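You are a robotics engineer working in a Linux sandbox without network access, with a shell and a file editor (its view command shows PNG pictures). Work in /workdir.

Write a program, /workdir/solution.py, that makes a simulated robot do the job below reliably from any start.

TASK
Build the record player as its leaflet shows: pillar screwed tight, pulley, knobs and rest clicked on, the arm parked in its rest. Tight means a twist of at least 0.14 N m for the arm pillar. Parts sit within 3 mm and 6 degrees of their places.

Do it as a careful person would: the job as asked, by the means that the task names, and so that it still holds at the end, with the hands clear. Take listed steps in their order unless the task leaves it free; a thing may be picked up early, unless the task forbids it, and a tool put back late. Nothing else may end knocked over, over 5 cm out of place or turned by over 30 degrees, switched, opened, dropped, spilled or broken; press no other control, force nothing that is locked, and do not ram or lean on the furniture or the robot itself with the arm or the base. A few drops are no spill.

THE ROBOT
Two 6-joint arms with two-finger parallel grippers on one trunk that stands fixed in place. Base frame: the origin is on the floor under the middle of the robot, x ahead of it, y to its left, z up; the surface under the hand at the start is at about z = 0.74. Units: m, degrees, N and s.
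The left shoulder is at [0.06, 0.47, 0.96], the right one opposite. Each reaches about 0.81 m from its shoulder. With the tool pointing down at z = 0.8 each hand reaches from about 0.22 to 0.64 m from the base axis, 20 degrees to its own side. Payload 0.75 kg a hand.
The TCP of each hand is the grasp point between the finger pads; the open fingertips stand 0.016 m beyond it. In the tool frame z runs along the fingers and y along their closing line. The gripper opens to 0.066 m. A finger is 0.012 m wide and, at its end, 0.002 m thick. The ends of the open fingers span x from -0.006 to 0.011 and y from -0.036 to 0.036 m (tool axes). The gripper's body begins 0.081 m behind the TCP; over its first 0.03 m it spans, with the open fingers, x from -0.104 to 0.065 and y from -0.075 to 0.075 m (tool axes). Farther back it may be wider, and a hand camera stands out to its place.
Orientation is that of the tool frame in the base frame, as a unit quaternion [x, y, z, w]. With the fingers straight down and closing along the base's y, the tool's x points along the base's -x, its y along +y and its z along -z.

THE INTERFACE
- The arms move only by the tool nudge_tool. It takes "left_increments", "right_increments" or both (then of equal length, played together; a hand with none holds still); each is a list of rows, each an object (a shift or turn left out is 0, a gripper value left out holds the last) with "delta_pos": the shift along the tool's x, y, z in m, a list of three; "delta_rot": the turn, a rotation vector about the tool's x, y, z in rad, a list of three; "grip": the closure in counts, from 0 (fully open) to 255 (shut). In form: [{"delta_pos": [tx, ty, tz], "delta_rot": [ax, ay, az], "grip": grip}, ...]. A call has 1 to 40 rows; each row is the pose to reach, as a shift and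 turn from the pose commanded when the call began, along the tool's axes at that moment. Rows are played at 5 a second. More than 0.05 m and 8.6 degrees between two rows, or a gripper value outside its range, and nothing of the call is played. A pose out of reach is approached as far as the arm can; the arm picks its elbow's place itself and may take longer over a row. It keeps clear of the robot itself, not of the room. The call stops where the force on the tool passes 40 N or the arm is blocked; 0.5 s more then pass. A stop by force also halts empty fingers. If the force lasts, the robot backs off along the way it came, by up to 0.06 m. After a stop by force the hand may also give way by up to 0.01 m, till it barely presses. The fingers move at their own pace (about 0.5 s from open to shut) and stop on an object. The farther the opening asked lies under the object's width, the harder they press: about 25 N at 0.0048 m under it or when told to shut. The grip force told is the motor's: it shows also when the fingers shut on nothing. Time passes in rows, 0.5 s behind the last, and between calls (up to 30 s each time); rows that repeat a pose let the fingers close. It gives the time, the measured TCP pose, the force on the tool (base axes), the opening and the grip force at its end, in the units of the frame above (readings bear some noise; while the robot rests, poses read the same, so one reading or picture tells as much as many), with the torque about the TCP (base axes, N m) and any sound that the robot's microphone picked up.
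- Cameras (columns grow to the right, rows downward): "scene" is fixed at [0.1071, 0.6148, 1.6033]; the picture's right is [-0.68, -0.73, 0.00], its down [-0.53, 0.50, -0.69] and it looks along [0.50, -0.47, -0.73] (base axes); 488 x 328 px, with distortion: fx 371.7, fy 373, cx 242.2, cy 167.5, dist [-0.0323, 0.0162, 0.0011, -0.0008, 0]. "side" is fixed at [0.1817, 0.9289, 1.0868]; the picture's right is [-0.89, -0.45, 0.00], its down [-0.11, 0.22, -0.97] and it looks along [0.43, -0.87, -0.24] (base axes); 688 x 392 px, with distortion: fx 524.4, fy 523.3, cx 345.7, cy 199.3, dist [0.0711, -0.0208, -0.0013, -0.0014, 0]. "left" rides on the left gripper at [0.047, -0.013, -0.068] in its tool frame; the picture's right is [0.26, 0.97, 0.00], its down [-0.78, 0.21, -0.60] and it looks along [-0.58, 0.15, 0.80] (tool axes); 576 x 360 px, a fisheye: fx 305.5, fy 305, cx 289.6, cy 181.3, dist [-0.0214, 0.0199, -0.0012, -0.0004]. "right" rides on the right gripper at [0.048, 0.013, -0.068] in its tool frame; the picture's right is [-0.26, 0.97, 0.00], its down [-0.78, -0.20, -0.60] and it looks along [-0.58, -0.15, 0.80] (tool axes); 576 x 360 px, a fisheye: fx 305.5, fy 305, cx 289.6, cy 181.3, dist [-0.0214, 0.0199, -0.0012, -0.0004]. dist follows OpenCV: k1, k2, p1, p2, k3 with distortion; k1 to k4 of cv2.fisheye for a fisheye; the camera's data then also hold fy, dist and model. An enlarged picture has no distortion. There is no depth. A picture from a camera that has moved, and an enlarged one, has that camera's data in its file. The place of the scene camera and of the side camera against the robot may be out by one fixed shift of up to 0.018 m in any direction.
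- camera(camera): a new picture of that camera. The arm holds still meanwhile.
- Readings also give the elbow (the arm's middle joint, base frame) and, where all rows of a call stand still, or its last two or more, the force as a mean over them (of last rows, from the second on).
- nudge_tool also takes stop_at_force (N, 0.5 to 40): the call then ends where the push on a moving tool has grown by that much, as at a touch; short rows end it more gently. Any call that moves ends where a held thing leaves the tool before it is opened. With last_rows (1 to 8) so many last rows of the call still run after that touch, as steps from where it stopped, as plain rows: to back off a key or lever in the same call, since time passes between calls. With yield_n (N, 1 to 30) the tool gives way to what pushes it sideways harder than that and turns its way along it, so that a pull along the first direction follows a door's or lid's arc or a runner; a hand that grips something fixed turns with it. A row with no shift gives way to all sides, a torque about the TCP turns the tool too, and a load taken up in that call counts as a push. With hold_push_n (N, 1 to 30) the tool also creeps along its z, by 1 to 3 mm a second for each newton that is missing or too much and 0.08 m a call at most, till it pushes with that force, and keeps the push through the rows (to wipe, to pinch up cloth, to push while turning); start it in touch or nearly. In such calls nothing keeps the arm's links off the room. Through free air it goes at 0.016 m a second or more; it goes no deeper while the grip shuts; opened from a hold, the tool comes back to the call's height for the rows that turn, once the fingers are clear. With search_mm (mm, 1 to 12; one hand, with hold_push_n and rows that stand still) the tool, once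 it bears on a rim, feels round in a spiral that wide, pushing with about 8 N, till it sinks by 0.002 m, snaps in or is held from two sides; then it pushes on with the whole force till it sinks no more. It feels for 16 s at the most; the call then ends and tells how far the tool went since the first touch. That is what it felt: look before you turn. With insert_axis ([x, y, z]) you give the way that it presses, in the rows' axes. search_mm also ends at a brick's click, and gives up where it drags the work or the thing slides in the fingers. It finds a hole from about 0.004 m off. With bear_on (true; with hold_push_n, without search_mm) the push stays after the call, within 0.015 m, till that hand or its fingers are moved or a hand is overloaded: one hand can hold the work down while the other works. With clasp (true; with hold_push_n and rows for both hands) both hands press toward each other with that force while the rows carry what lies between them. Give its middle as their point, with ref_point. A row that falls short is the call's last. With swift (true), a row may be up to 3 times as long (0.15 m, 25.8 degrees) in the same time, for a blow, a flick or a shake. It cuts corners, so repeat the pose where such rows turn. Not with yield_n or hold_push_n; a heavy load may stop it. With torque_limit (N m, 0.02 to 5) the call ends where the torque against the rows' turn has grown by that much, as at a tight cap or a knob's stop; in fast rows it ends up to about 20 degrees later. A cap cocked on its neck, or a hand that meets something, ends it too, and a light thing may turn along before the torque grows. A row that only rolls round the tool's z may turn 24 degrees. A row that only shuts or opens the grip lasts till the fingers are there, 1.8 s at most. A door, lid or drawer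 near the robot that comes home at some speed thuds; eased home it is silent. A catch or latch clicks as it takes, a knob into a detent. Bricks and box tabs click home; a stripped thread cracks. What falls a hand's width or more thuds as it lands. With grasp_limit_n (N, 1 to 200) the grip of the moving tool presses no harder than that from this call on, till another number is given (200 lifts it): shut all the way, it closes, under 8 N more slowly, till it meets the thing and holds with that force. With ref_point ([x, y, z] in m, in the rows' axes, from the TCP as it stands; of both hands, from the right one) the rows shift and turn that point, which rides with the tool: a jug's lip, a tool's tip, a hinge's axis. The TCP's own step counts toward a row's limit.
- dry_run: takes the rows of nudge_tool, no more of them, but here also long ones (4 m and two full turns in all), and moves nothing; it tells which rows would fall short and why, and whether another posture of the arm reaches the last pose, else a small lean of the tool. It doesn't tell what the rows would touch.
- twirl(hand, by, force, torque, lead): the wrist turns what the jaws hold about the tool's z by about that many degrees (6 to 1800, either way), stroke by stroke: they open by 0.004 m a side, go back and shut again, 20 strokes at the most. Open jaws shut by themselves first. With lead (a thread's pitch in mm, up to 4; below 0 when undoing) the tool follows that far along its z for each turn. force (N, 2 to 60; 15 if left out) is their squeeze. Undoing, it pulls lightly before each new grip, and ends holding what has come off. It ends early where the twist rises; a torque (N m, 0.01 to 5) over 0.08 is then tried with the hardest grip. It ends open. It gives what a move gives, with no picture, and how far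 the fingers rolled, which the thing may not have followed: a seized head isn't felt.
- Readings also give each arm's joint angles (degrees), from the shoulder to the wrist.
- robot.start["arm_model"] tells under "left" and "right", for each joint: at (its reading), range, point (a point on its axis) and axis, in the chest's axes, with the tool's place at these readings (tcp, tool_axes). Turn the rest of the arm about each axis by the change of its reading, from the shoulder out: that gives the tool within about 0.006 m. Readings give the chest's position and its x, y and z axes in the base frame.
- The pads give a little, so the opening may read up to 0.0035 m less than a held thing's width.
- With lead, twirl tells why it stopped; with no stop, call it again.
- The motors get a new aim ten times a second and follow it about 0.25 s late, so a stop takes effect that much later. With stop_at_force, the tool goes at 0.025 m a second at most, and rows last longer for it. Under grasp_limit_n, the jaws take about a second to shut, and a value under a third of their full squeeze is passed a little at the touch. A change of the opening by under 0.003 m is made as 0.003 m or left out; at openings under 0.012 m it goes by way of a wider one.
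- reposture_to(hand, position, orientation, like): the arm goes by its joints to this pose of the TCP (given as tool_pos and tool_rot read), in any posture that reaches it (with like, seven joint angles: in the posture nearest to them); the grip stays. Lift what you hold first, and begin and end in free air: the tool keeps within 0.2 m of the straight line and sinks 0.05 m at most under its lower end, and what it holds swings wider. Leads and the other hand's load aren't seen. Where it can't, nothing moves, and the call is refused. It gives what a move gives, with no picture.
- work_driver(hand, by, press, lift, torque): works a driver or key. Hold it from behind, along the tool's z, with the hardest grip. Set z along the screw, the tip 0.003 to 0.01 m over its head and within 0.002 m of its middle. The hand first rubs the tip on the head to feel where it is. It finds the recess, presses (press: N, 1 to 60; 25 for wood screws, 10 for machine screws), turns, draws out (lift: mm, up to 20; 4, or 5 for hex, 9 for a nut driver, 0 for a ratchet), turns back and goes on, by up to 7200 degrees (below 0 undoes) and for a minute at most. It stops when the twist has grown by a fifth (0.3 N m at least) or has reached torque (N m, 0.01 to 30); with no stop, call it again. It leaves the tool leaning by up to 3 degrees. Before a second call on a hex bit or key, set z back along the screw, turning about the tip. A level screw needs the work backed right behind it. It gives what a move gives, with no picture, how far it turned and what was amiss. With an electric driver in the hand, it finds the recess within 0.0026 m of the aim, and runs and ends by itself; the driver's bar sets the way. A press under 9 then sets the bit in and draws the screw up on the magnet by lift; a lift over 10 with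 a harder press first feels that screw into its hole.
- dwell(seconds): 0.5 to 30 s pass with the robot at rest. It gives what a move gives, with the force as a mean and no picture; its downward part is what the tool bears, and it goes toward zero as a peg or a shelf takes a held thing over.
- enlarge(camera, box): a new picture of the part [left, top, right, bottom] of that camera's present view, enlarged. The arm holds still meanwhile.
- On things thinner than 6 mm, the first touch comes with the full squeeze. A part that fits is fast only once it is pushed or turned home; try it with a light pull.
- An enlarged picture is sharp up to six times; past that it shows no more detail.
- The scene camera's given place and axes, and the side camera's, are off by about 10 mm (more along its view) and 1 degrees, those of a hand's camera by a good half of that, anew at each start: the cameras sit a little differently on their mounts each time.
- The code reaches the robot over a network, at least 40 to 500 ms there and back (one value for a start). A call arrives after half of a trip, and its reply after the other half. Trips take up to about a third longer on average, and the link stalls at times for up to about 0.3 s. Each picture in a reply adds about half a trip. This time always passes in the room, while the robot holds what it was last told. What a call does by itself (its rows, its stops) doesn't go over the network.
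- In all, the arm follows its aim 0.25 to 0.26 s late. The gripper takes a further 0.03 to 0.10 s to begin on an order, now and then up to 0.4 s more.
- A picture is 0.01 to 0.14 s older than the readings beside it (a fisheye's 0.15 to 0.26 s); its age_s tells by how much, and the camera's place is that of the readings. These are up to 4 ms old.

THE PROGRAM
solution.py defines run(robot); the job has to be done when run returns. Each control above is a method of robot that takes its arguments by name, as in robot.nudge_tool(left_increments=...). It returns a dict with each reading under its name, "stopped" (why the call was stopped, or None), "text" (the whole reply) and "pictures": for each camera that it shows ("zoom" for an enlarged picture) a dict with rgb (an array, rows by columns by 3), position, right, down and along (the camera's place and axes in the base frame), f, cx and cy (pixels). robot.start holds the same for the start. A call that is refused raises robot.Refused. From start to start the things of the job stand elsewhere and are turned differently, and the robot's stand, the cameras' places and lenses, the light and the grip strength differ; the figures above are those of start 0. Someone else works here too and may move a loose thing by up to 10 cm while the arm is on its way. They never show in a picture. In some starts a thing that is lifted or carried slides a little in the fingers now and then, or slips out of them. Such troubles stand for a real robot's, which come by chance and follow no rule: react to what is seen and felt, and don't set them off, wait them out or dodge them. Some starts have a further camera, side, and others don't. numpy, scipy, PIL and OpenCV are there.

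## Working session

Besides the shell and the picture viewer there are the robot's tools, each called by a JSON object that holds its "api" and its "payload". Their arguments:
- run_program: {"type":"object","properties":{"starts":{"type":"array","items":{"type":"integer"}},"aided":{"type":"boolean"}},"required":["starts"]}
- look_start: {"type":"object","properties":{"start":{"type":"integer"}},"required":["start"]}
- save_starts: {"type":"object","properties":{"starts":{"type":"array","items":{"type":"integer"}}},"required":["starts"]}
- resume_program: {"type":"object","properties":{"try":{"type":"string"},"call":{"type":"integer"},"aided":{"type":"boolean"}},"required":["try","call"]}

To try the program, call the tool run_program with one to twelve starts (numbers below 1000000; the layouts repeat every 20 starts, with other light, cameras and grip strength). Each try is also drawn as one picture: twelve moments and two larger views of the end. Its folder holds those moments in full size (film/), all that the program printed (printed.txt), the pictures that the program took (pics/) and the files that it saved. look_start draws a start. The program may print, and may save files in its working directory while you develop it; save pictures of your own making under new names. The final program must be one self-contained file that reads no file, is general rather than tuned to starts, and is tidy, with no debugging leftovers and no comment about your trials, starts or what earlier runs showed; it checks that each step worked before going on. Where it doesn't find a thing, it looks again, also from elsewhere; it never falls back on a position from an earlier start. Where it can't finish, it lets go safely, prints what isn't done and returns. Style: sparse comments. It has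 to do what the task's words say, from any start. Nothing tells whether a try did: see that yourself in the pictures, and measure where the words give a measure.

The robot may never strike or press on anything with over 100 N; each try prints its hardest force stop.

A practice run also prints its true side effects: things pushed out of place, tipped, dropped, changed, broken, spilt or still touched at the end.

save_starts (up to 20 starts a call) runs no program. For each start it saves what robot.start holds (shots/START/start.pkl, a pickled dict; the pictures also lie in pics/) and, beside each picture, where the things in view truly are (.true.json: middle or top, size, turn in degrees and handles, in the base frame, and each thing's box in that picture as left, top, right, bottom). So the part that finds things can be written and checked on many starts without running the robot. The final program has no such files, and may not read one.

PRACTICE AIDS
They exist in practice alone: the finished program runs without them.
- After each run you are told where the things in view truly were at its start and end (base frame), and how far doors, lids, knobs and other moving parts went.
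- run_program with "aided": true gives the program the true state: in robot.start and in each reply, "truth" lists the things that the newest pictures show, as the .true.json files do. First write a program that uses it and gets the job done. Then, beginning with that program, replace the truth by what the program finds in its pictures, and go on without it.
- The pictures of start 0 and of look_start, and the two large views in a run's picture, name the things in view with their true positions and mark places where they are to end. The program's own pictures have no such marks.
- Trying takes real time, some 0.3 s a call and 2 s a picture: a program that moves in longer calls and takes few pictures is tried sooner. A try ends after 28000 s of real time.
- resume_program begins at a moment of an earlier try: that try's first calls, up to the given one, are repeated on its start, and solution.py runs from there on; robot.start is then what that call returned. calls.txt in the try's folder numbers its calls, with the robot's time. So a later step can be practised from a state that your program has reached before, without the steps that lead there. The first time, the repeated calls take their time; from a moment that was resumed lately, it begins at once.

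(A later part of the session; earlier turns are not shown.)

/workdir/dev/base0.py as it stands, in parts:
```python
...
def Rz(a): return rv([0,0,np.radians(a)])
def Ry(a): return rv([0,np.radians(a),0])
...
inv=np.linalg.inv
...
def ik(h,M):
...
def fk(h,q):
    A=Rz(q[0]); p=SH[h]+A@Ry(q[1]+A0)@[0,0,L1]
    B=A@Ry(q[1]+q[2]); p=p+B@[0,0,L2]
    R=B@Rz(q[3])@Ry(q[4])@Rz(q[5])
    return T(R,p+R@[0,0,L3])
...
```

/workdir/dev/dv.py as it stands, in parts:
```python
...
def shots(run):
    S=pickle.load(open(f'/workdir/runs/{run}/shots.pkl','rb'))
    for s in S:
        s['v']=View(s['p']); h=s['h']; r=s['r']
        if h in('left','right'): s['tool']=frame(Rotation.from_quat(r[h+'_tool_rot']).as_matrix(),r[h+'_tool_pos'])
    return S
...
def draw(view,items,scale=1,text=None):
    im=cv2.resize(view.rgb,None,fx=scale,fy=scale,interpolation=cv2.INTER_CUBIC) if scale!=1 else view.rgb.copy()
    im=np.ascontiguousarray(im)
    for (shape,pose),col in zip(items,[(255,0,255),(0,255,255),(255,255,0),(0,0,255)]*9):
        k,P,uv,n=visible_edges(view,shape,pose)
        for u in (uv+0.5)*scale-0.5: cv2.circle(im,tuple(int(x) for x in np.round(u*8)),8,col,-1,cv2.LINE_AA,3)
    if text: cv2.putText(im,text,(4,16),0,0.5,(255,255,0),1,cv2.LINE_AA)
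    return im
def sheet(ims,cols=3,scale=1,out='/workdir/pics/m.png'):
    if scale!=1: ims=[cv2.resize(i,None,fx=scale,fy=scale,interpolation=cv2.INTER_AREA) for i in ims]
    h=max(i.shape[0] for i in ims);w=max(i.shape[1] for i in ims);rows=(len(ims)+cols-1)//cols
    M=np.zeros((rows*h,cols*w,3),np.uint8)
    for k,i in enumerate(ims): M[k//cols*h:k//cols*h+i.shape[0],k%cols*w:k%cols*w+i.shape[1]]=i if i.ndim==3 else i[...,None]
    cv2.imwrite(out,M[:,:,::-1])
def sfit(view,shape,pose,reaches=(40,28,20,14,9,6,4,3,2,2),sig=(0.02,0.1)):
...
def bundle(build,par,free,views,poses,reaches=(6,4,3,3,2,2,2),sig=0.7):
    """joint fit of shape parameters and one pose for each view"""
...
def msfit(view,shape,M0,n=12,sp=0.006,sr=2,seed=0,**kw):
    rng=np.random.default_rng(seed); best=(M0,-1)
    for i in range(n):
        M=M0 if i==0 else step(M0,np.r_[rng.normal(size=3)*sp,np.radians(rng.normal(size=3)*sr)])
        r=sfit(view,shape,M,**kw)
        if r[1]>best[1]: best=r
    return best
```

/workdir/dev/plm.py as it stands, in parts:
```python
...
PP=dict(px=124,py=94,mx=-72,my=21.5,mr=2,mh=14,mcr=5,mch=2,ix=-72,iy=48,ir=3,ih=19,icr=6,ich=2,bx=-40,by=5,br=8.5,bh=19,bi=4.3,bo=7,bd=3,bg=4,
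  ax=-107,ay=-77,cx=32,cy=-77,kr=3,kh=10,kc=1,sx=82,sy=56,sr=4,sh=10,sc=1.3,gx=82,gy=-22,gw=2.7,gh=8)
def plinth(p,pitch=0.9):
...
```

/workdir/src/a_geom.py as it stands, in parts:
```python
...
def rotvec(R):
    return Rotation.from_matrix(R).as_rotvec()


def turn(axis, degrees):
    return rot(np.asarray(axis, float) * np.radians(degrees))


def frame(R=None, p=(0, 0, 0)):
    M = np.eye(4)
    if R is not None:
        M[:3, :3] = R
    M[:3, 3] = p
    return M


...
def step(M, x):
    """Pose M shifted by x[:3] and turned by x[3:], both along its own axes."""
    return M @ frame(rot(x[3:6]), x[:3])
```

View /workdir/pics/m.png

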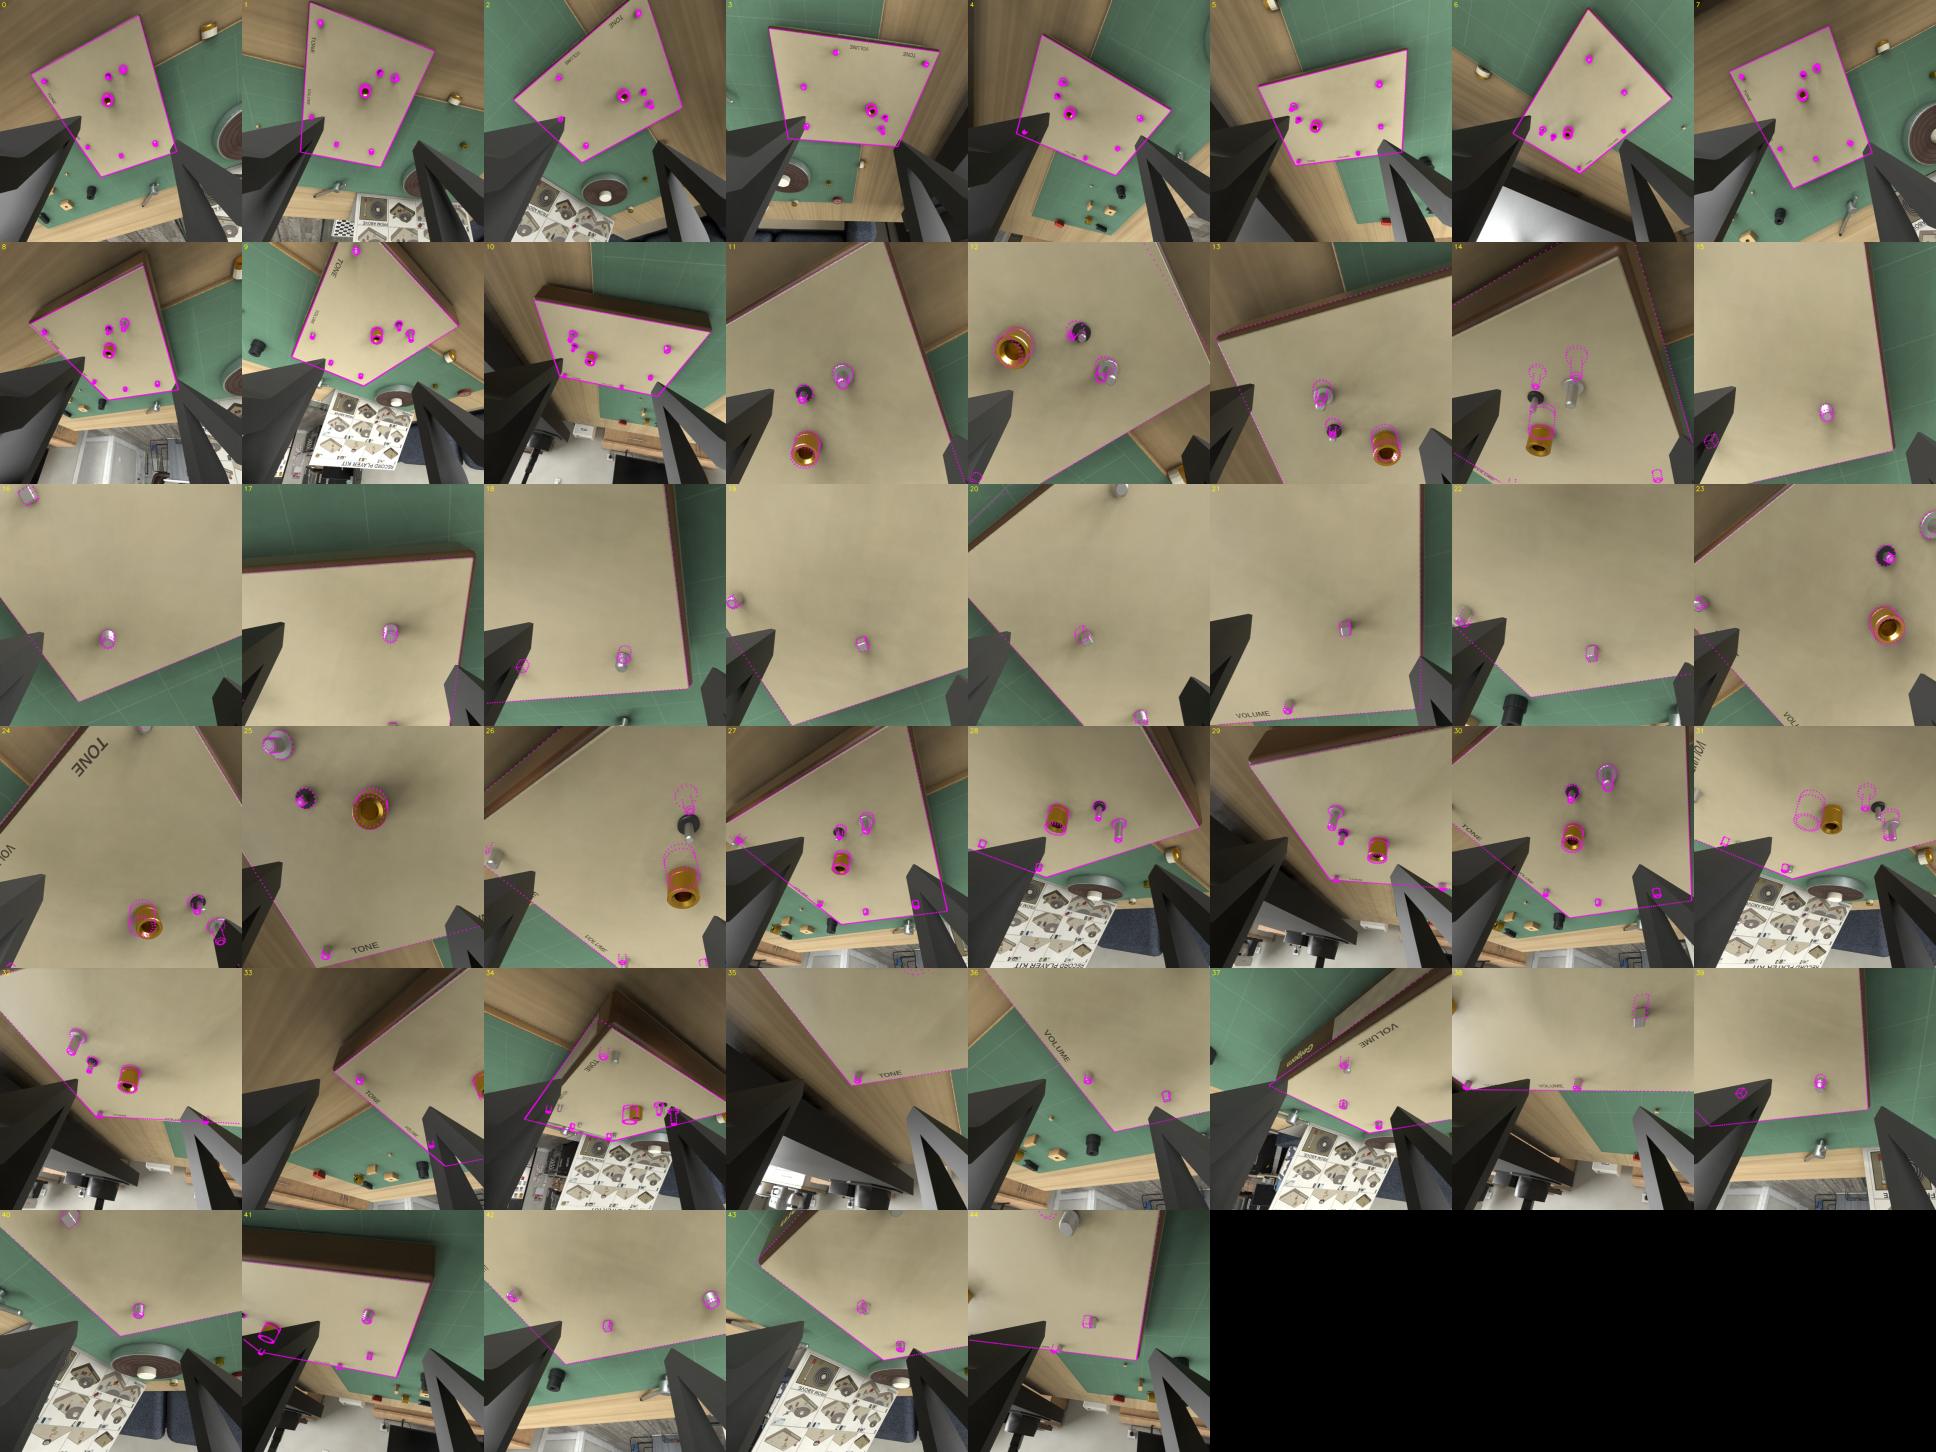

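```bash
cd /workdir/dev; cat > m4.py <<'EOF'
from plm import *
S=shots('004_start6'); Ms=pickle.load(open('m3.pkl','rb'))
G=[[s['v']] for s in S[:11]]; Ms=Ms[:11]
free=[k for k in PP if k not in('px','kc','sc','bg')]
par,Ms=bundle(plinth,PP,free,G,Ms,(4,3,3,2,2,1.5,1.5))
sh=plinth(par,2); out={'004_start6':[(i,M) for i,M in enumerate(Ms)]}
pickle.dump(par,open('plpar.pkl','wb'))
for run in ('006_start9','006_start29'):
    S=shots(run); M0=frame(turn(EZ,-4),[0.433,0.063,0.789]); res=[]; last={}
    for i,s in enumerate(S):
        M,sc=msfit(s['v'],sh,last.get(s['h'],M0),3 if s['tag']!='cal' else 14,0.01)
        if sc>0.55: last[s['h']]=M; res.append((i,M))
        print(round(sc,2),end=' ')
    out[run]=res; print()
pickle.dump(out,open('m4.pkl','wb'))
for run,res in out.items():
    S=shots(run)
    if run=='006_start29':
      for i,M in res: print(i,S[i]['h'],S[i]['tag'],M[:3,3]*1000,np.degrees(rotvec(M[:3,:3])))
EOF
python3 m4.py
```

```text
py=93.49(0.02) mx=-72.20(0.03) my=21.15(0.03) mr=1.99(0.03) mh=12.55(0.11) mcr=4.86(0.02) mch=0.55(0.10) ix=-72.09(0.03) iy=47.41(0.03) ir=3.10(0.03) ih=16.71(0.09) icr=6.59(0.00) ich=0.69(0.09) bx=-40.46(0.03) by=5.09(0.03) br=8.32(0.02) bh=16.51(0.06) bi=4.30(0.70) bo=6.36(0.03) bd=3.00(0.70) ax=-106.44(0.04) ay=-77.16(0.04) cx=30.64(0.05) cy=-77.21(0.05) kr=3.16(0.02) kh=10.51(0.07) sx=81.47(0.05) sy=55.91(0.04) sr=4.19(0.03) sh=10.12(0.09) gx=81.61(0.05) gy=-22.57(0.05) gw=2.74(0.03) gh=7.78(0.12)
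0.69 0.77 0.8 0.81 0.81 0.82 0.82 0.8 0.81 0.81 0.77 0.83 0.78 0.75 0.73 0.75 0.76 0.73 0.73 0.73 0.8 0.82 0.81 0.81 0.8 0.82 0.82 0.8 0.81 0.81 0.82 0.82 0.7 0.78 0.78 0.79 0.79 0.78 0.78 0.78 0.79 0.76 0.74 0.78 0.77 0.8 0.79 0.8 0.8 0.79 0.74 0.71 0.75 0.81 0.8 0.81 0.79 0.8 0.8 0.81 0.78 0.77 0.77 0.78 0.76 0.79 0.76 0.78 0.75 0.74 0.79 0.78 0.76 0.69 0.68 0.7 0.69 0.72 0.74 0.71 
0.67 0.78 0.75 0.78 0.78 0.78 0.78 0.78 0.79 0.78 0.76 0.77 0.75 0.74 0.73 0.75 0.75 0.73 0.73 0.72 0.77 0.83 0.8 0.79 0.77 0.79 0.8 0.78 0.81 0.78 0.78 0.81 0.69 0.79 0.79 0.8 0.79 0.79 0.79 0.8 0.79 0.77 0.72 0.78 0.78 0.79 0.78 0.79 0.79 0.78 0.72 0.69 0.74 0.78 0.77 0.78 0.78 0.79 0.78 0.78 0.78 0.74 0.74 0.75 0.75 0.75 0.75 0.75 0.75 0.75 0.79 0.75 0.69 0.72 0.72 0.76 0.69 0.77 0.77 0.75 
0 left cal [428.479  72.36  789.466] [ 0.469 -1.421 -5.486]
1 left cal [441.735  66.109 787.298] [ 0.23  -1.368 -5.422]
2 left cal [436.124  74.205 789.428] [ 0.456 -1.475 -5.402]
3 left cal [435.355  56.146 788.343] [ 0.453 -1.345 -5.428]
4 left back0+1 [435.224  55.824 788.33 ] [ 0.425 -1.344 -5.447]
5 left back0-1 [435.269  56.167 788.342] [ 0.447 -1.362 -5.404]
6 left back1+1 [435.212  56.143 788.263] [ 0.461 -1.357 -5.416]
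7 left back1-1 [435.077  55.735 788.338] [ 0.403 -1.342 -5.416]
8 left back2+1 [435.034  55.744 788.319] [ 0.396 -1.325 -5.424]
9 left back2-1 [435.156  55.861 788.496] [ 0.41  -1.368 -5.428]
10 left cal [431.923  55.413 791.326] [-0.024 -1.792 -5.216]
11 left cal [439.929  73.296 792.935] [ 0.714 -1.384 -5.236]
12 left cal [434.061  55.635 789.571] [ 0.17  -1.788 -5.507]
13 left cal [434.459  73.87  788.503] [ 0.378 -1.581 -5.466]
14 left back0+1 [434.146  73.869 789.214] [ 0.313 -1.501 -5.465]
15 left back0-1 [434.046  73.917 788.602] [ 0.36  -1.533 -5.44 ]
16 left back1+1 [434.244  74.089 788.539] [ 0.384 -1.556 -5.441]
17 left back1-1 [434.133  73.929 789.021] [ 0.319 -1.525 -5.44 ]
18 left back2+1 [434.083  73.81  789.077] [ 0.323 -1.521 -5.464]
19 left back2-1 [434.07   73.686 789.184] [ 0.295 -1.531 -5.449]
20 left cal [435.088  73.017 790.137] [ 0.573 -1.328 -5.289]
21 left cal [442.477  69.988 794.823] [ 0.837 -1.57  -5.387]
22 left cal [438.13   72.247 795.345] [ 0.968 -1.234 -5.115]
23 left cal [441.493  58.317 788.815] [ 0.502 -1.727 -5.548]
24 left back0+1 [441.598  58.417 788.895] [ 0.499 -1.714 -5.572]
25 left back0-1 [441.521  58.189 788.887] [ 0.505 -1.745 -5.54 ]
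26 left back1+1 [441.439  58.339 788.884] [ 0.493 -1.769 -5.52 ]
27 left back1-1 [441.619  58.462 788.754] [ 0.507 -1.743 -5.519]
28 left back2+1 [441.691  58.342 788.699] [ 0.494 -1.749 -5.53 ]
29 left back2-1 [441.638  58.355 789.032] [ 0.498 -1.742 -5.569]
30 left cal [437.222  71.473 793.998] [ 0.779 -1.198 -5.17 ]
31 left cal [433.186  55.995 789.767] [ 0.077 -1.734 -5.276]
32 left cal [440.584  57.088 788.725] [ 0.328 -1.49  -5.617]
33 left cal [440.424  58.026 789.675] [ 0.349 -1.856 -5.532]
34 left back0+1 [440.459  58.053 789.593] [ 0.352 -1.859 -5.525]
35 left back0-1 [440.671  58.045 789.875] [ 0.375 -1.872 -5.525]
36 left back1+1 [440.725  58.159 789.71 ] [ 0.369 -1.862 -5.53 ]
37 left back1-1 [440.662  58.114 789.713] [ 0.362 -1.86  -5.538]
38 left back2+1 [440.452  58.227 789.712] [ 0.377 -1.87  -5.523]
39 left back2-1 [440.526  58.021 789.89 ] [ 0.347 -1.862 -5.556]
40 right cal [430.422  62.468 778.066] [-1.93  -0.71  -3.758]
41 right cal [429.822  61.321 779.97 ] [-2.167 -0.796 -4.083]
42 right cal [437.142  59.175 781.177] [-2.326 -1.63  -4.544]
43 right cal [430.395  64.104 778.35 ] [-1.745 -0.711 -3.56 ]
44 right back0+1 [430.183  64.319 778.186] [-1.735 -0.712 -3.554]
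45 right back0-1 [430.513  63.875 778.214] [-1.737 -0.659 -3.563]
46 right back1+1 [430.322  64.051 778.375] [-1.722 -0.686 -3.545]
47 right back1-1 [430.29   63.959 778.207] [-1.735 -0.7   -3.529]
48 right back2+1 [430.335  63.85  778.142] [-1.756 -0.682 -3.559]
49 right back2-1 [430.253  64.09  778.648] [-1.719 -0.67  -3.512]
50 right cal [433.656  61.836 779.972] [-2.12  -1.141 -4.216]
51 right cal [440.922  58.297 784.116] [-2.413 -2.235 -5.   ]
52 right cal [431.615  61.488 781.561] [-2.295 -1.185 -4.254]
53 right cal [436.608  57.246 779.13 ] [-2.219 -1.558 -5.089]
54 right back0+1 [436.91   57.258 779.081] [-2.223 -1.483 -5.039]
55 right back0-1 [436.578  56.52  779.058] [-2.211 -1.484 -5.151]
56 right back1+1 [436.784  57.117 779.   ] [-2.206 -1.53  -5.059]
57 right back1-1 [436.949  56.773 779.127] [-2.199 -1.468 -5.135]
58 right back2+1 [436.545  56.78  778.902] [-2.203 -1.515 -5.14 ]
59 right back2-1 [436.729  56.911 778.994] [-2.186 -1.477 -5.123]
60 right cal [432.403  60.282 778.753] [-2.254 -0.929 -4.39 ]
61 right cal [444.052  55.551 783.445] [-2.391 -2.246 -4.884]
62 right cal [444.72   56.798 783.516] [-2.257 -2.139 -4.701]
63 right cal [445.646  53.484 788.305] [-2.316 -2.57  -5.331]
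64 right back0+1 [445.143  54.038 788.54 ] [-2.332 -2.621 -5.274]
65 right back0-1 [445.562  53.552 788.57 ] [-2.317 -2.615 -5.345]
66 right back1+1 [445.438  54.102 788.875] [-2.33  -2.626 -5.292]
67 right back1-1 [445.734  53.565 788.294] [-2.325 -2.6   -5.337]
68 right back2+1 [445.684  53.366 788.247] [-2.347 -2.609 -5.338]
69 right back2-1 [445.51  53.9  788.49] [-2.341 -2.599 -5.314]
70 right cal [426.793  63.185 776.925] [-1.905 -0.331 -3.696]
71 right cal [446.913  51.739 785.093] [-2.58 -2.48 -5.13]
72 right cal [445.219  53.513 785.851] [-2.5   -2.324 -5.265]
73 right cal [436.386  62.225 782.64 ] [-2.085 -1.469 -4.034]
74 right back0+1 [436.183  62.489 782.676] [-2.085 -1.455 -4.052]
75 right back0-1 [436.618  62.053 782.827] [-2.108 -1.469 -4.051]
76 right back1+1 [436.646  62.2   782.845] [-1.993 -1.392 -4.095]
77 right back1-1 [436.36   62.027 782.557] [-2.107 -1.44  -4.036]
78 right back2+1 [436.239  61.852 782.465] [-2.119 -1.433 -4.031]
79 right back2-1 [436.197  62.116 782.609] [-2.086 -1.427 -3.999]
```

```bash
cd /workdir/dev; cat > m5.py <<'EOF'
from dv import *
import base0 as B
from scipy.optimize import least_squares
out=pickle.load(open('m4.pkl','rb'))
for run,res in out.items():
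    S=shots(run)
    for h in('left','right'):
        R=[(S[i],M) for i,M in res if S[i]['h']==h]
        if not R: continue
        mo=np.array([inv(s['tool'])@s['v'].told for s,M in R]); print(run,h,'mount',mo[:,:3,3].mean(0)*1000,mo[:,:3,3].std(0)*1000)
        q=np.array([B.ik(h,s['tool']) for s,M in R]); ja=np.array([s['r'][h+'_joint angles'] for s,M in R])[:,[0,1,3,4,5,6]]
        sg=np.sign((q*ja).sum(0)); print('   ik-read',(q-ja*sg).mean(0),(q-ja*sg).std(0),sg)
        R=[(s,M) for s,M in R if not s['tag'].startswith('back')]
        def levers(q):
            a=np.radians(q); r1=B.L1*np.sin(a[1]+np.radians(B.A0)); r2=B.L2*np.sin(a[1]+a[2]); Mx=B.fk(h,q); z=Mx[:3,2]; u=B.Rz(q[0])@EX
            r3=0.1*z@u
            F=B.Rz(q[0])@B.Ry(q[1]+q[2]); ax3=F[:,2]; ax4=F@B.Rz(q[3])@EY; g=np.cross(0.1*z,-EZ)
            return np.array([0,1.3*r1+r2+0.8*r3,r2+0.8*r3,0.8*g@ax3,0.8*g@ax4,0])
        def resid(x,mode,full=False):
            P=step(R[0][1],x[:6]); o=[]
            for s,M in R:
                q=B.ik(h,s['tool']); dq=x[6:12].copy()
                if mode>=1: dq=dq+x[18:24]*levers(q)
                cam=B.fk(h,q+dq)@inv(s['tool'])@s['v'].told; cam=step(cam,x[12:18])
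                D=inv(inv(s['v'].told)@M)@(inv(cam)@P); o.append(np.r_[D[:3,3]*1000,np.degrees(rotvec(D[:3,:3]))*4])
            if full: return np.array(o)/[1,1,1,4,4,4]
            return np.r_[np.concatenate(o)/0.3,x[6:12]/1.5,x[12:15]/0.004,x[15:18]/0.01,x[18:24]/5]
        for mode in(0,1):
            x=least_squares(resid,np.zeros(24),args=(mode,)).x; P=step(R[0][1],x[:6])
            print('   mode',mode,'rms',np.sqrt((resid(x,mode,True)**2).mean(0)),'P',P[:3,3]*1000,np.degrees(rotvec(P[:3,:3])));print('       dq',x[6:12],'mount',x[12:15]*1000,np.degrees(x[15:18]),'sag',x[18:])
EOF
python3 m5.py
```

```text
004_start6 left mount [ 47.6655 -12.949  -68.4507] [0.5905 0.4317 0.2203]
   ik-read [ 0.003  -0.0741  0.0538  0.0186  0.0467 -0.0538] [0.0306 0.0702 0.1061 0.0627 0.0967 0.0641] [-1.  1.  1. -1.  1. -1.]
   mode 0 rms [0.4452 0.2721 0.3898 0.0984 0.0654 0.0505] P [400.8684 150.9471 790.6117] [-0.0647 -1.3974 -3.2236]
       dq [-0.0002 -0.201   0.3445  1.3593  2.9118 -1.1407] mount [ -2.8255  -4.0889 -11.3744] [-0.0852 -0.4076 -0.462 ] sag [0. 0. 0. 0. 0. 0.]
   mode 1 rms [0.3648 0.1618 0.3392 0.0942 0.0578 0.0558] P [402.2139 149.6176 792.8361] [-0.2888 -1.6402 -3.2223]
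       dq [ 0.0003 -0.0165  1.3814  1.3471  2.9072 -1.15  ] mount [ -2.8315  -3.996  -11.4283] [-0.1387 -0.4193 -0.4537] sag [ 0.     -0.6141 -4.2002 -3.4764 -0.6055  0.    ]
006_start9 left mount [ 47.4789 -12.1905 -68.5304] [0.7122 0.3687 0.2448]
   ik-read [ 0.0261 -0.0859  0.0418 -0.0312  0.0489 -0.0158] [0.0402 0.0754 0.1367 0.0861 0.1013 0.0879] [-1.  1.  1. -1.  1. -1.]
   mode 0 rms [0.4308 0.3951 0.3587 0.038  0.0345 0.0465] P [432.6827  62.4827 792.048 ] [ 0.0101 -1.2641 -4.1493]
       dq [ 0.0002  0.0406 -0.0806 -0.4347 -0.1555 -1.3129] mount [ 5.7863 -0.3267 -7.8203] [-0.5721  0.1646 -0.2101] sag [0. 0. 0. 0. 0. 0.]
   mode 1 rms [0.3954 0.3968 0.3593 0.0379 0.0359 0.0472] P [432.9762  62.1663 794.0633] [-0.1089 -1.3777 -4.1539]
       dq [-0.0001 -0.1946  0.367  -0.4316 -0.1208 -1.3131] mount [ 5.8392 -0.1837 -8.05  ] [-0.5744  0.1557 -0.2066] sag [-0.      0.1103 -1.584  -1.9376  2.0146  0.    ]
006_start9 right mount [ 47.7758  12.3114 -67.7589] [0.4776 0.3646 0.517 ]
   ik-read [-0.0115 -0.1713  0.2196  0.0297 -0.0784  0.0397] [0.0388 0.114  0.2108 0.0793 0.136  0.0772] [1. 1. 1. 1. 1. 1.]
   mode 0 rms [0.3666 0.4405 0.5027 0.0493 0.0618 0.048 ] P [436.1272  71.6786 794.7235] [ 0.5667 -1.6956 -3.4707]
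       dq [-0.0001 -0.4685 -0.2657  1.8259 -1.7096 -1.795 ] mount [ -6.5509   7.9403 -11.7162] [ 0.4715  0.0491 -0.1599] sag [0. 0. 0. 0. 0. 0.]
   mode 1 rms [0.3585 0.4497 0.4997 0.045  0.0636 0.0496] P [436.0426  71.7278 793.385 ] [ 0.529  -1.6607 -3.457 ]
       dq [-0.0003 -0.3875 -0.1055  1.8348 -1.7398 -1.8102] mount [ -6.5663   7.5539 -11.2976] [ 0.4576  0.0545 -0.153 ] sag [ 0.     -0.0074 -0.5471  1.1937  1.9517  0.    ]
006_start29 left mount [ 47.3449 -12.2741 -68.3178] [0.4934 0.4742 0.1775]
   ik-read [ 0.0002 -0.1253  0.1128  0.0091  0.002  -0.0489] [0.038  0.0633 0.1123 0.0688 0.0997 0.0614] [-1.  1.  1. -1.  1. -1.]
   mode 0 rms [0.4323 0.4376 0.3602 0.0427 0.0326 0.0501] P [432.8228  62.0208 790.9452] [ 0.0425 -1.2374 -4.0519]
       dq [ 0.0004  0.1096 -0.0581 -0.4245 -0.2016 -1.2432] mount [-5.8328 -4.2868 -7.354 ] [ 0.0419  0.113  -0.0867] sag [0. 0. 0. 0. 0. 0.]
   mode 1 rms [0.392  0.4406 0.3556 0.0475 0.0338 0.0466] P [433.0619  61.7629 793.56  ] [-0.0913 -1.3612 -4.057 ]
       dq [ 0.0001 -0.2211  0.5814 -0.4229 -0.162  -1.2396] mount [-5.7675 -3.9763 -7.7542] [ 0.0462  0.1047 -0.0868] sag [ 0.      0.1712 -2.1178 -2.3121  1.4887  0.    ]
006_start29 right mount [ 47.4197  12.1542 -68.2918] [0.2799 0.2322 0.1561]
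   ik-read [-0.0067 -0.1502  0.1713  0.0311 -0.0572  0.0296] [0.039  0.0976 0.1819 0.0668 0.1343 0.0571] [1. 1. 1. 1. 1. 1.]
   mode 0 rms [0.3466 0.4174 0.4303 0.0383 0.0431 0.031 ] P [435.6147  70.7818 794.2598] [ 0.4689 -1.65   -3.4902]
       dq [ 0.0003 -0.3694 -0.2842  1.8186 -1.6682 -1.2363] mount [-1.2824 -1.6561 -5.7134] [0.2776 0.385  0.0408] sag [0. 0. 0. 0. 0. 0.]
   mode 1 rms [0.3306 0.4221 0.4377 0.0335 0.0387 0.032 ] P [435.5121  70.906  792.3302] [ 0.4037 -1.5789 -3.4692]
       dq [ 0.0002 -0.0909 -0.0097  1.8409 -1.6913 -1.2604] mount [-1.3043 -1.9669 -5.3194] [0.2666 0.3896 0.049 ] sag [-0.     -0.1799 -1.0913  1.3637  1.6279  0.    ]
```

```bash
cd /workdir/dev; cat > kcal.py <<'EOF'
from dv import *
import base0 as B
from scipy.optimize import least_squares
def mount0(h):
    s=1 if h=='left' else -1
    return None
def calib(h,R,src='cam',verbose=True):
    """R: list of (shot, plinth pose in told frame) -> function shot->true camera pose, plinth pose"""
    mo=np.array([inv(s['tool'])@s['v'].told for s,M in R]); m0=frame(Rotation.from_matrix(mo[:,:3,:3]).mean().as_matrix(),mo[:,:3,3].mean(0))
    def q_of(s):
        if src=='cam': return B.ik(h,s['v'].told@inv(m0))
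        if src=='tool': return B.ik(h,frame((s['v'].told@inv(m0))[:3,:3],s['tool'][:3,3]))
        if src=='both': M=s['v'].told@inv(m0); return B.ik(h,frame(M[:3,:3],(M[:3,3]+s['tool'][:3,3])/2))
        return np.array(s['r'][h+'_joint angles'])[[0,1,3,4,5,6]]*([-1,1,1,-1,1,-1] if h=='left' else 1)
    Q=[q_of(s) for s,M in R]
    def resid(x,full=False):
        P=step(R[0][1],x[:6]); o=[]
        for (s,M),q in zip(R,Q):
            cam=step(B.fk(h,q+x[6:12])@m0,x[12:18])
            D=inv(inv(s['v'].told)@M)@(inv(cam)@P); o.append(np.r_[D[:3,3]*1000,np.degrees(rotvec(D[:3,:3]))*4])
        if full: return np.array(o)/[1,1,1,4,4,4]
        return np.r_[np.concatenate(o)/0.3,x[6:12]/np.array([0.5,0.5,0.5,2,2,2]),x[12:15]/0.004,x[15:18]/0.01]
    x=least_squares(resid,np.zeros(18)).x; P=step(R[0][1],x[:6])
    if verbose: print(h,src,'rms',np.sqrt((resid(x,True)**2).mean(0)),'P',P[:3,3]*1000,np.degrees(rotvec(P[:3,:3])),'\n       dq',x[6:12],'mount',x[12:15]*1000,np.degrees(x[15:18]))
    return (lambda s: step(B.fk(h,q_of(s)+x[6:12])@m0,x[12:18])),P,step(m0,x[12:18]),x
EOF
cat > m6.py <<'EOF'
from plm import *
from kcal import *
out=pickle.load(open('m4.pkl','rb')); par=pickle.load(open('plpar.pkl','rb')); k=122/124
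par={n:v*k for n,v in par.items()}; par.update(py=92,mch=2,ich=2,mh=13,ih=18,bh=17)
def resc(s,M): c=s['v'].told[:3,3]; return frame(M[:3,:3],c+(M[:3,3]-c)*k)
for run,res in out.items():
    S=shots(run); out[run]=res=[(i,resc(S[i],M)) for i,M in res]
    for h in('left','right'):
        R=[(S[i],M) for i,M in res if S[i]['h']==h and not S[i]['tag'].startswith('back')]
        if R:
            for src in('cam','tool','both','joint'): calib(h,R,src)
S=shots('004_start6'); S2=shots('006_start6')
cam,P,_,_=calib('left',[(S[i],M) for i,M in out['004_start6']])
G=[[s] for s in S[:27]]+[[a,b] for a,b in zip(S2[::2],S2[1::2])]
sh=plinth(par,1.5); Ms=[]
for g in G:
    for s in g: s['v'].pose=cam(s)
    M,sc=sfit(g[0]['v'],sh,P,(9,6,4,3,2,2),(0.001,0.005)); Ms.append(M); print(round(sc,2),end=' ')
G=[[s['v'] for s in g] for g in G]
free=[k for k in PP if k not in('px','py','bi','bd')]
par,Ms=bundle(plinth,par,free,G,Ms,(9,6,6,4,4,3,3,2,2))
pickle.dump(par,open('plpar2.pkl','wb')); pickle.dump(out,open('m6.pkl','wb'))
sh=plinth(par,0.7)
sheet([draw(G[i][1],[(sh,Ms[i])]) for i in (27,28,30,33,39,43)],3,1)
EOF
python3 m6.py
```

```text
left cam rms [0.4454 0.2712 0.3541 0.0977 0.0647 0.054 ] P [401.0618 150.9906 790.6112] [-0.0715 -1.3844 -3.2129] 
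       dq [ 0.     -0.1164  0.2497  1.3429  2.928  -1.226 ] mount [-2.716  -5.0219 -7.0313] [-0.0839 -0.4531 -0.4033]
left tool rms [0.3748 0.227  0.2954 0.0972 0.0635 0.0538] P [401.7702 151.2186 789.8166] [-0.0755 -1.3614 -3.1955] 
       dq [ 0.     -0.0828  0.2489  1.3289  2.9067 -1.2359] mount [-2.4588 -5.1762 -6.4817] [-0.0805 -0.4513 -0.4086]
left both rms [0.4073 0.2387 0.3159 0.0974 0.0641 0.0539] P [401.4161 151.1046 790.2139] [-0.0735 -1.3729 -3.2042] 
       dq [ 0.     -0.0996  0.2493  1.3359  2.9174 -1.2309] mount [-2.5874 -5.0991 -6.7566] [-0.0822 -0.4522 -0.4059]
left joint rms [0.5088 0.2278 0.3619 0.081  0.0693 0.0541] P [401.7546 151.0201 789.6734] [-0.0797 -1.3799 -3.2108] 
       dq [ 0.0001 -0.1577  0.3222  1.2941  2.909  -1.2659] mount [-2.4667 -5.205  -6.3875] [-0.1305 -0.4431 -0.4054]
left cam rms [0.1583 0.1777 0.2203 0.0397 0.0336 0.0392] P [432.0122  62.5652 790.6824] [ 0.0197 -1.204  -4.1422] 
       dq [-0.      0.0382 -0.1156 -0.4688 -0.0668 -1.3741] mount [ 5.732  -2.5032 -2.6933] [-0.5536  0.1324 -0.1666]
left tool rms [0.1903 0.1718 0.2455 0.0395 0.0329 0.0391] P [431.519   61.8407 789.8678] [ 0.0338 -1.2048 -4.1347] 
       dq [-0.      0.0505 -0.1196 -0.459  -0.067  -1.3859] mount [ 5.4488 -3.1885 -2.3503] [-0.5537  0.1351 -0.1596]
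left both rms [0.1622 0.1605 0.2267 0.0395 0.0332 0.0391] P [431.7656  62.2029 790.2753] [ 0.0267 -1.2044 -4.1384] 
       dq [-0.      0.0443 -0.1176 -0.4639 -0.067  -1.3801] mount [ 5.5904 -2.8459 -2.5218] [-0.5537  0.1337 -0.1631]
left joint rms [0.2389 0.2597 0.2772 0.0584 0.0445 0.0425] P [430.8708  61.6979 791.158 ] [-0.0715 -1.2036 -4.1107] 
       dq [-0.     -0.212   0.1117 -0.5045 -0.0338 -1.4585] mount [ 5.4026 -2.7643 -2.8347] [-0.5818  0.1227 -0.1752]
right cam rms [0.1451 0.2173 0.2507 0.0558 0.0554 0.0426] P [435.6563  70.0114 793.1312] [ 0.3445 -1.6063 -3.4512] 
       dq [ 0.     -0.4218 -0.1548  1.7717 -1.6564 -1.92  ] mount [-6.8075  6.6532 -7.7081] [ 0.5083 -0.0341 -0.0705]
right tool rms [0.1615 0.2509 0.1905 0.0584 0.0555 0.0438] P [434.7766  69.5922 792.3885] [ 0.3184 -1.5686 -3.449 ] 
       dq [ 0.     -0.4173 -0.1395  1.7829 -1.6423 -1.9141] mount [-6.4632  5.941  -7.7349] [ 0.5212 -0.0265 -0.0719]
right both rms [0.1378 0.2258 0.2106 0.0571 0.0554 0.0431] P [435.2164  69.8022 792.7598] [ 0.3316 -1.5875 -3.4502] 
       dq [-0.     -0.4199 -0.1468  1.7774 -1.6495 -1.917 ] mount [-6.6354  6.2958 -7.7204] [ 0.5147 -0.0303 -0.0712]
right joint rms [0.3159 0.4393 0.4526 0.0901 0.0608 0.0628] P [434.5846  69.4922 794.4779] [ 0.3006 -1.5803 -3.5349] 
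       dq [-0.     -0.5694 -0.1101  1.8008 -1.5234 -1.7531] mount [-6.1008  6.8475 -8.6065] [ 0.4822 -0.0805 -0.1037]
left cam rms [0.2489 0.2019 0.2111 0.0461 0.0285 0.0315] P [432.1771  62.094  789.5782] [ 0.0508 -1.1796 -4.0451] 
       dq [ 0.      0.1119 -0.1006 -0.458  -0.1142 -1.3746] mount [-5.639  -6.3963 -2.2666] [0.0599 0.0403 0.0126]
left tool rms [0.1969 0.1813 0.2258 0.0454 0.0302 0.0303] P [431.445   62.0698 789.7192] [ 0.0402 -1.2006 -4.0415] 
       dq [ 0.      0.0417 -0.0733 -0.45   -0.0916 -1.3775] mount [-5.6847 -6.8844 -2.2382] [0.0534 0.0407 0.0136]
left both rms [0.2133 0.181  0.2048 0.0457 0.0293 0.0306] P [431.811   62.0815 789.6489] [ 0.0455 -1.1901 -4.0433] 
       dq [-0.      0.0767 -0.0869 -0.454  -0.103  -1.3761] mount [-5.6618 -6.6405 -2.2522] [0.0566 0.0405 0.0131]
left joint rms [0.3483 0.3363 0.3395 0.06   0.0413 0.0441] P [431.685   61.7905 788.9276] [ 0.0015 -1.2231 -3.9954] 
       dq [ 0.0001  0.0094 -0.0231 -0.4659 -0.1083 -1.4588] mount [-5.7217 -7.0769 -2.0208] [ 0.0131  0.0251 -0.0056]
right cam rms [0.1393 0.1949 0.2033 0.0429 0.0361 0.0254] P [435.1369  69.1123 792.8771] [ 0.2657 -1.5697 -3.4827] 
       dq [-0.     -0.3551 -0.1492  1.7681 -1.6279 -1.3462] mount [-1.5877 -2.7965 -1.7837] [0.3116 0.3053 0.1236]
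right tool rms [0.1702 0.2415 0.2101 0.0458 0.0365 0.027 ] P [434.6582  69.2832 792.0068] [ 0.2284 -1.5228 -3.4827] 
       dq [ 0.     -0.2527 -0.2068  1.7806 -1.6228 -1.3388] mount [-1.2417 -2.9384 -1.739 ] [0.3223 0.3105 0.1207]
right both rms [0.1396 0.2108 0.1968 0.0443 0.0363 0.0262] P [434.8978  69.198  792.4428] [ 0.2472 -1.5463 -3.4828] 
       dq [-0.     -0.3041 -0.1779  1.7744 -1.6254 -1.3424] mount [-1.4146 -2.868  -1.7609] [0.3169 0.3079 0.1221]
right joint rms [0.3149 0.3327 0.4661 0.0688 0.0588 0.0487] P [434.4935  69.8602 793.3657] [ 0.3775 -1.5536 -3.5716] 
       dq [-0.     -0.5642  0.0458  1.8811 -1.7214 -1.2351] mount [-1.0325 -3.0108 -1.6452] [0.2548 0.3134 0.1288]
left cam rms [0.4454 0.2712 0.3541 0.0977 0.0647 0.054 ] P [401.0618 150.9906 790.6112] [-0.0715 -1.3844 -3.2129] 
       dq [ 0.     -0.1164  0.2497  1.3429  2.928  -1.226 ] mount [-2.716  -5.0219 -7.0313] [-0.0839 -0.4531 -0.4033]
0.82 0.76 0.77 0.77 0.72 0.78 0.79 0.79 0.78 0.8 0.77 0.71 0.67 0.76 0.61 0.65 0.67 0.73 0.74 0.74 0.7 0.77 0.7 0.7 0.66 0.66 0.7 0.63 0.66 0.68 0.66 0.66 0.63 0.62 0.65 0.9 0.77 0.77 0.73 0.59 0.82 0.61 0.73 0.84 0.65 mx=-70.99(0.02) my=20.76(0.02) mr=2.04(0.01) mh=12.31(0.02) mcr=4.92(0.01) mch=1.90(0.02) ix=-71.00(0.02) iy=46.56(0.02) ir=3.01(0.00) ih=16.29(0.02) icr=5.97(0.01) ich=1.89(0.02) bx=-39.78(0.02) by=4.96(0.02) br=8.17(0.01) bh=16.28(0.02) bo=6.33(0.01) bg=3.45(0.03) ax=-104.74(0.02) ay=-75.79(0.02) cx=30.15(0.03) cy=-75.81(0.02) kr=3.01(0.01) kh=10.63(0.02) kc=0.83(0.01) sx=80.27(0.03) sy=55.03(0.03) sr=3.96(0.01) sh=10.20(0.03) sc=1.01(0.01) gx=80.32(0.03) gy=-22.07(0.03) gw=2.54(0.01) gh=8.03(0.03)
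```

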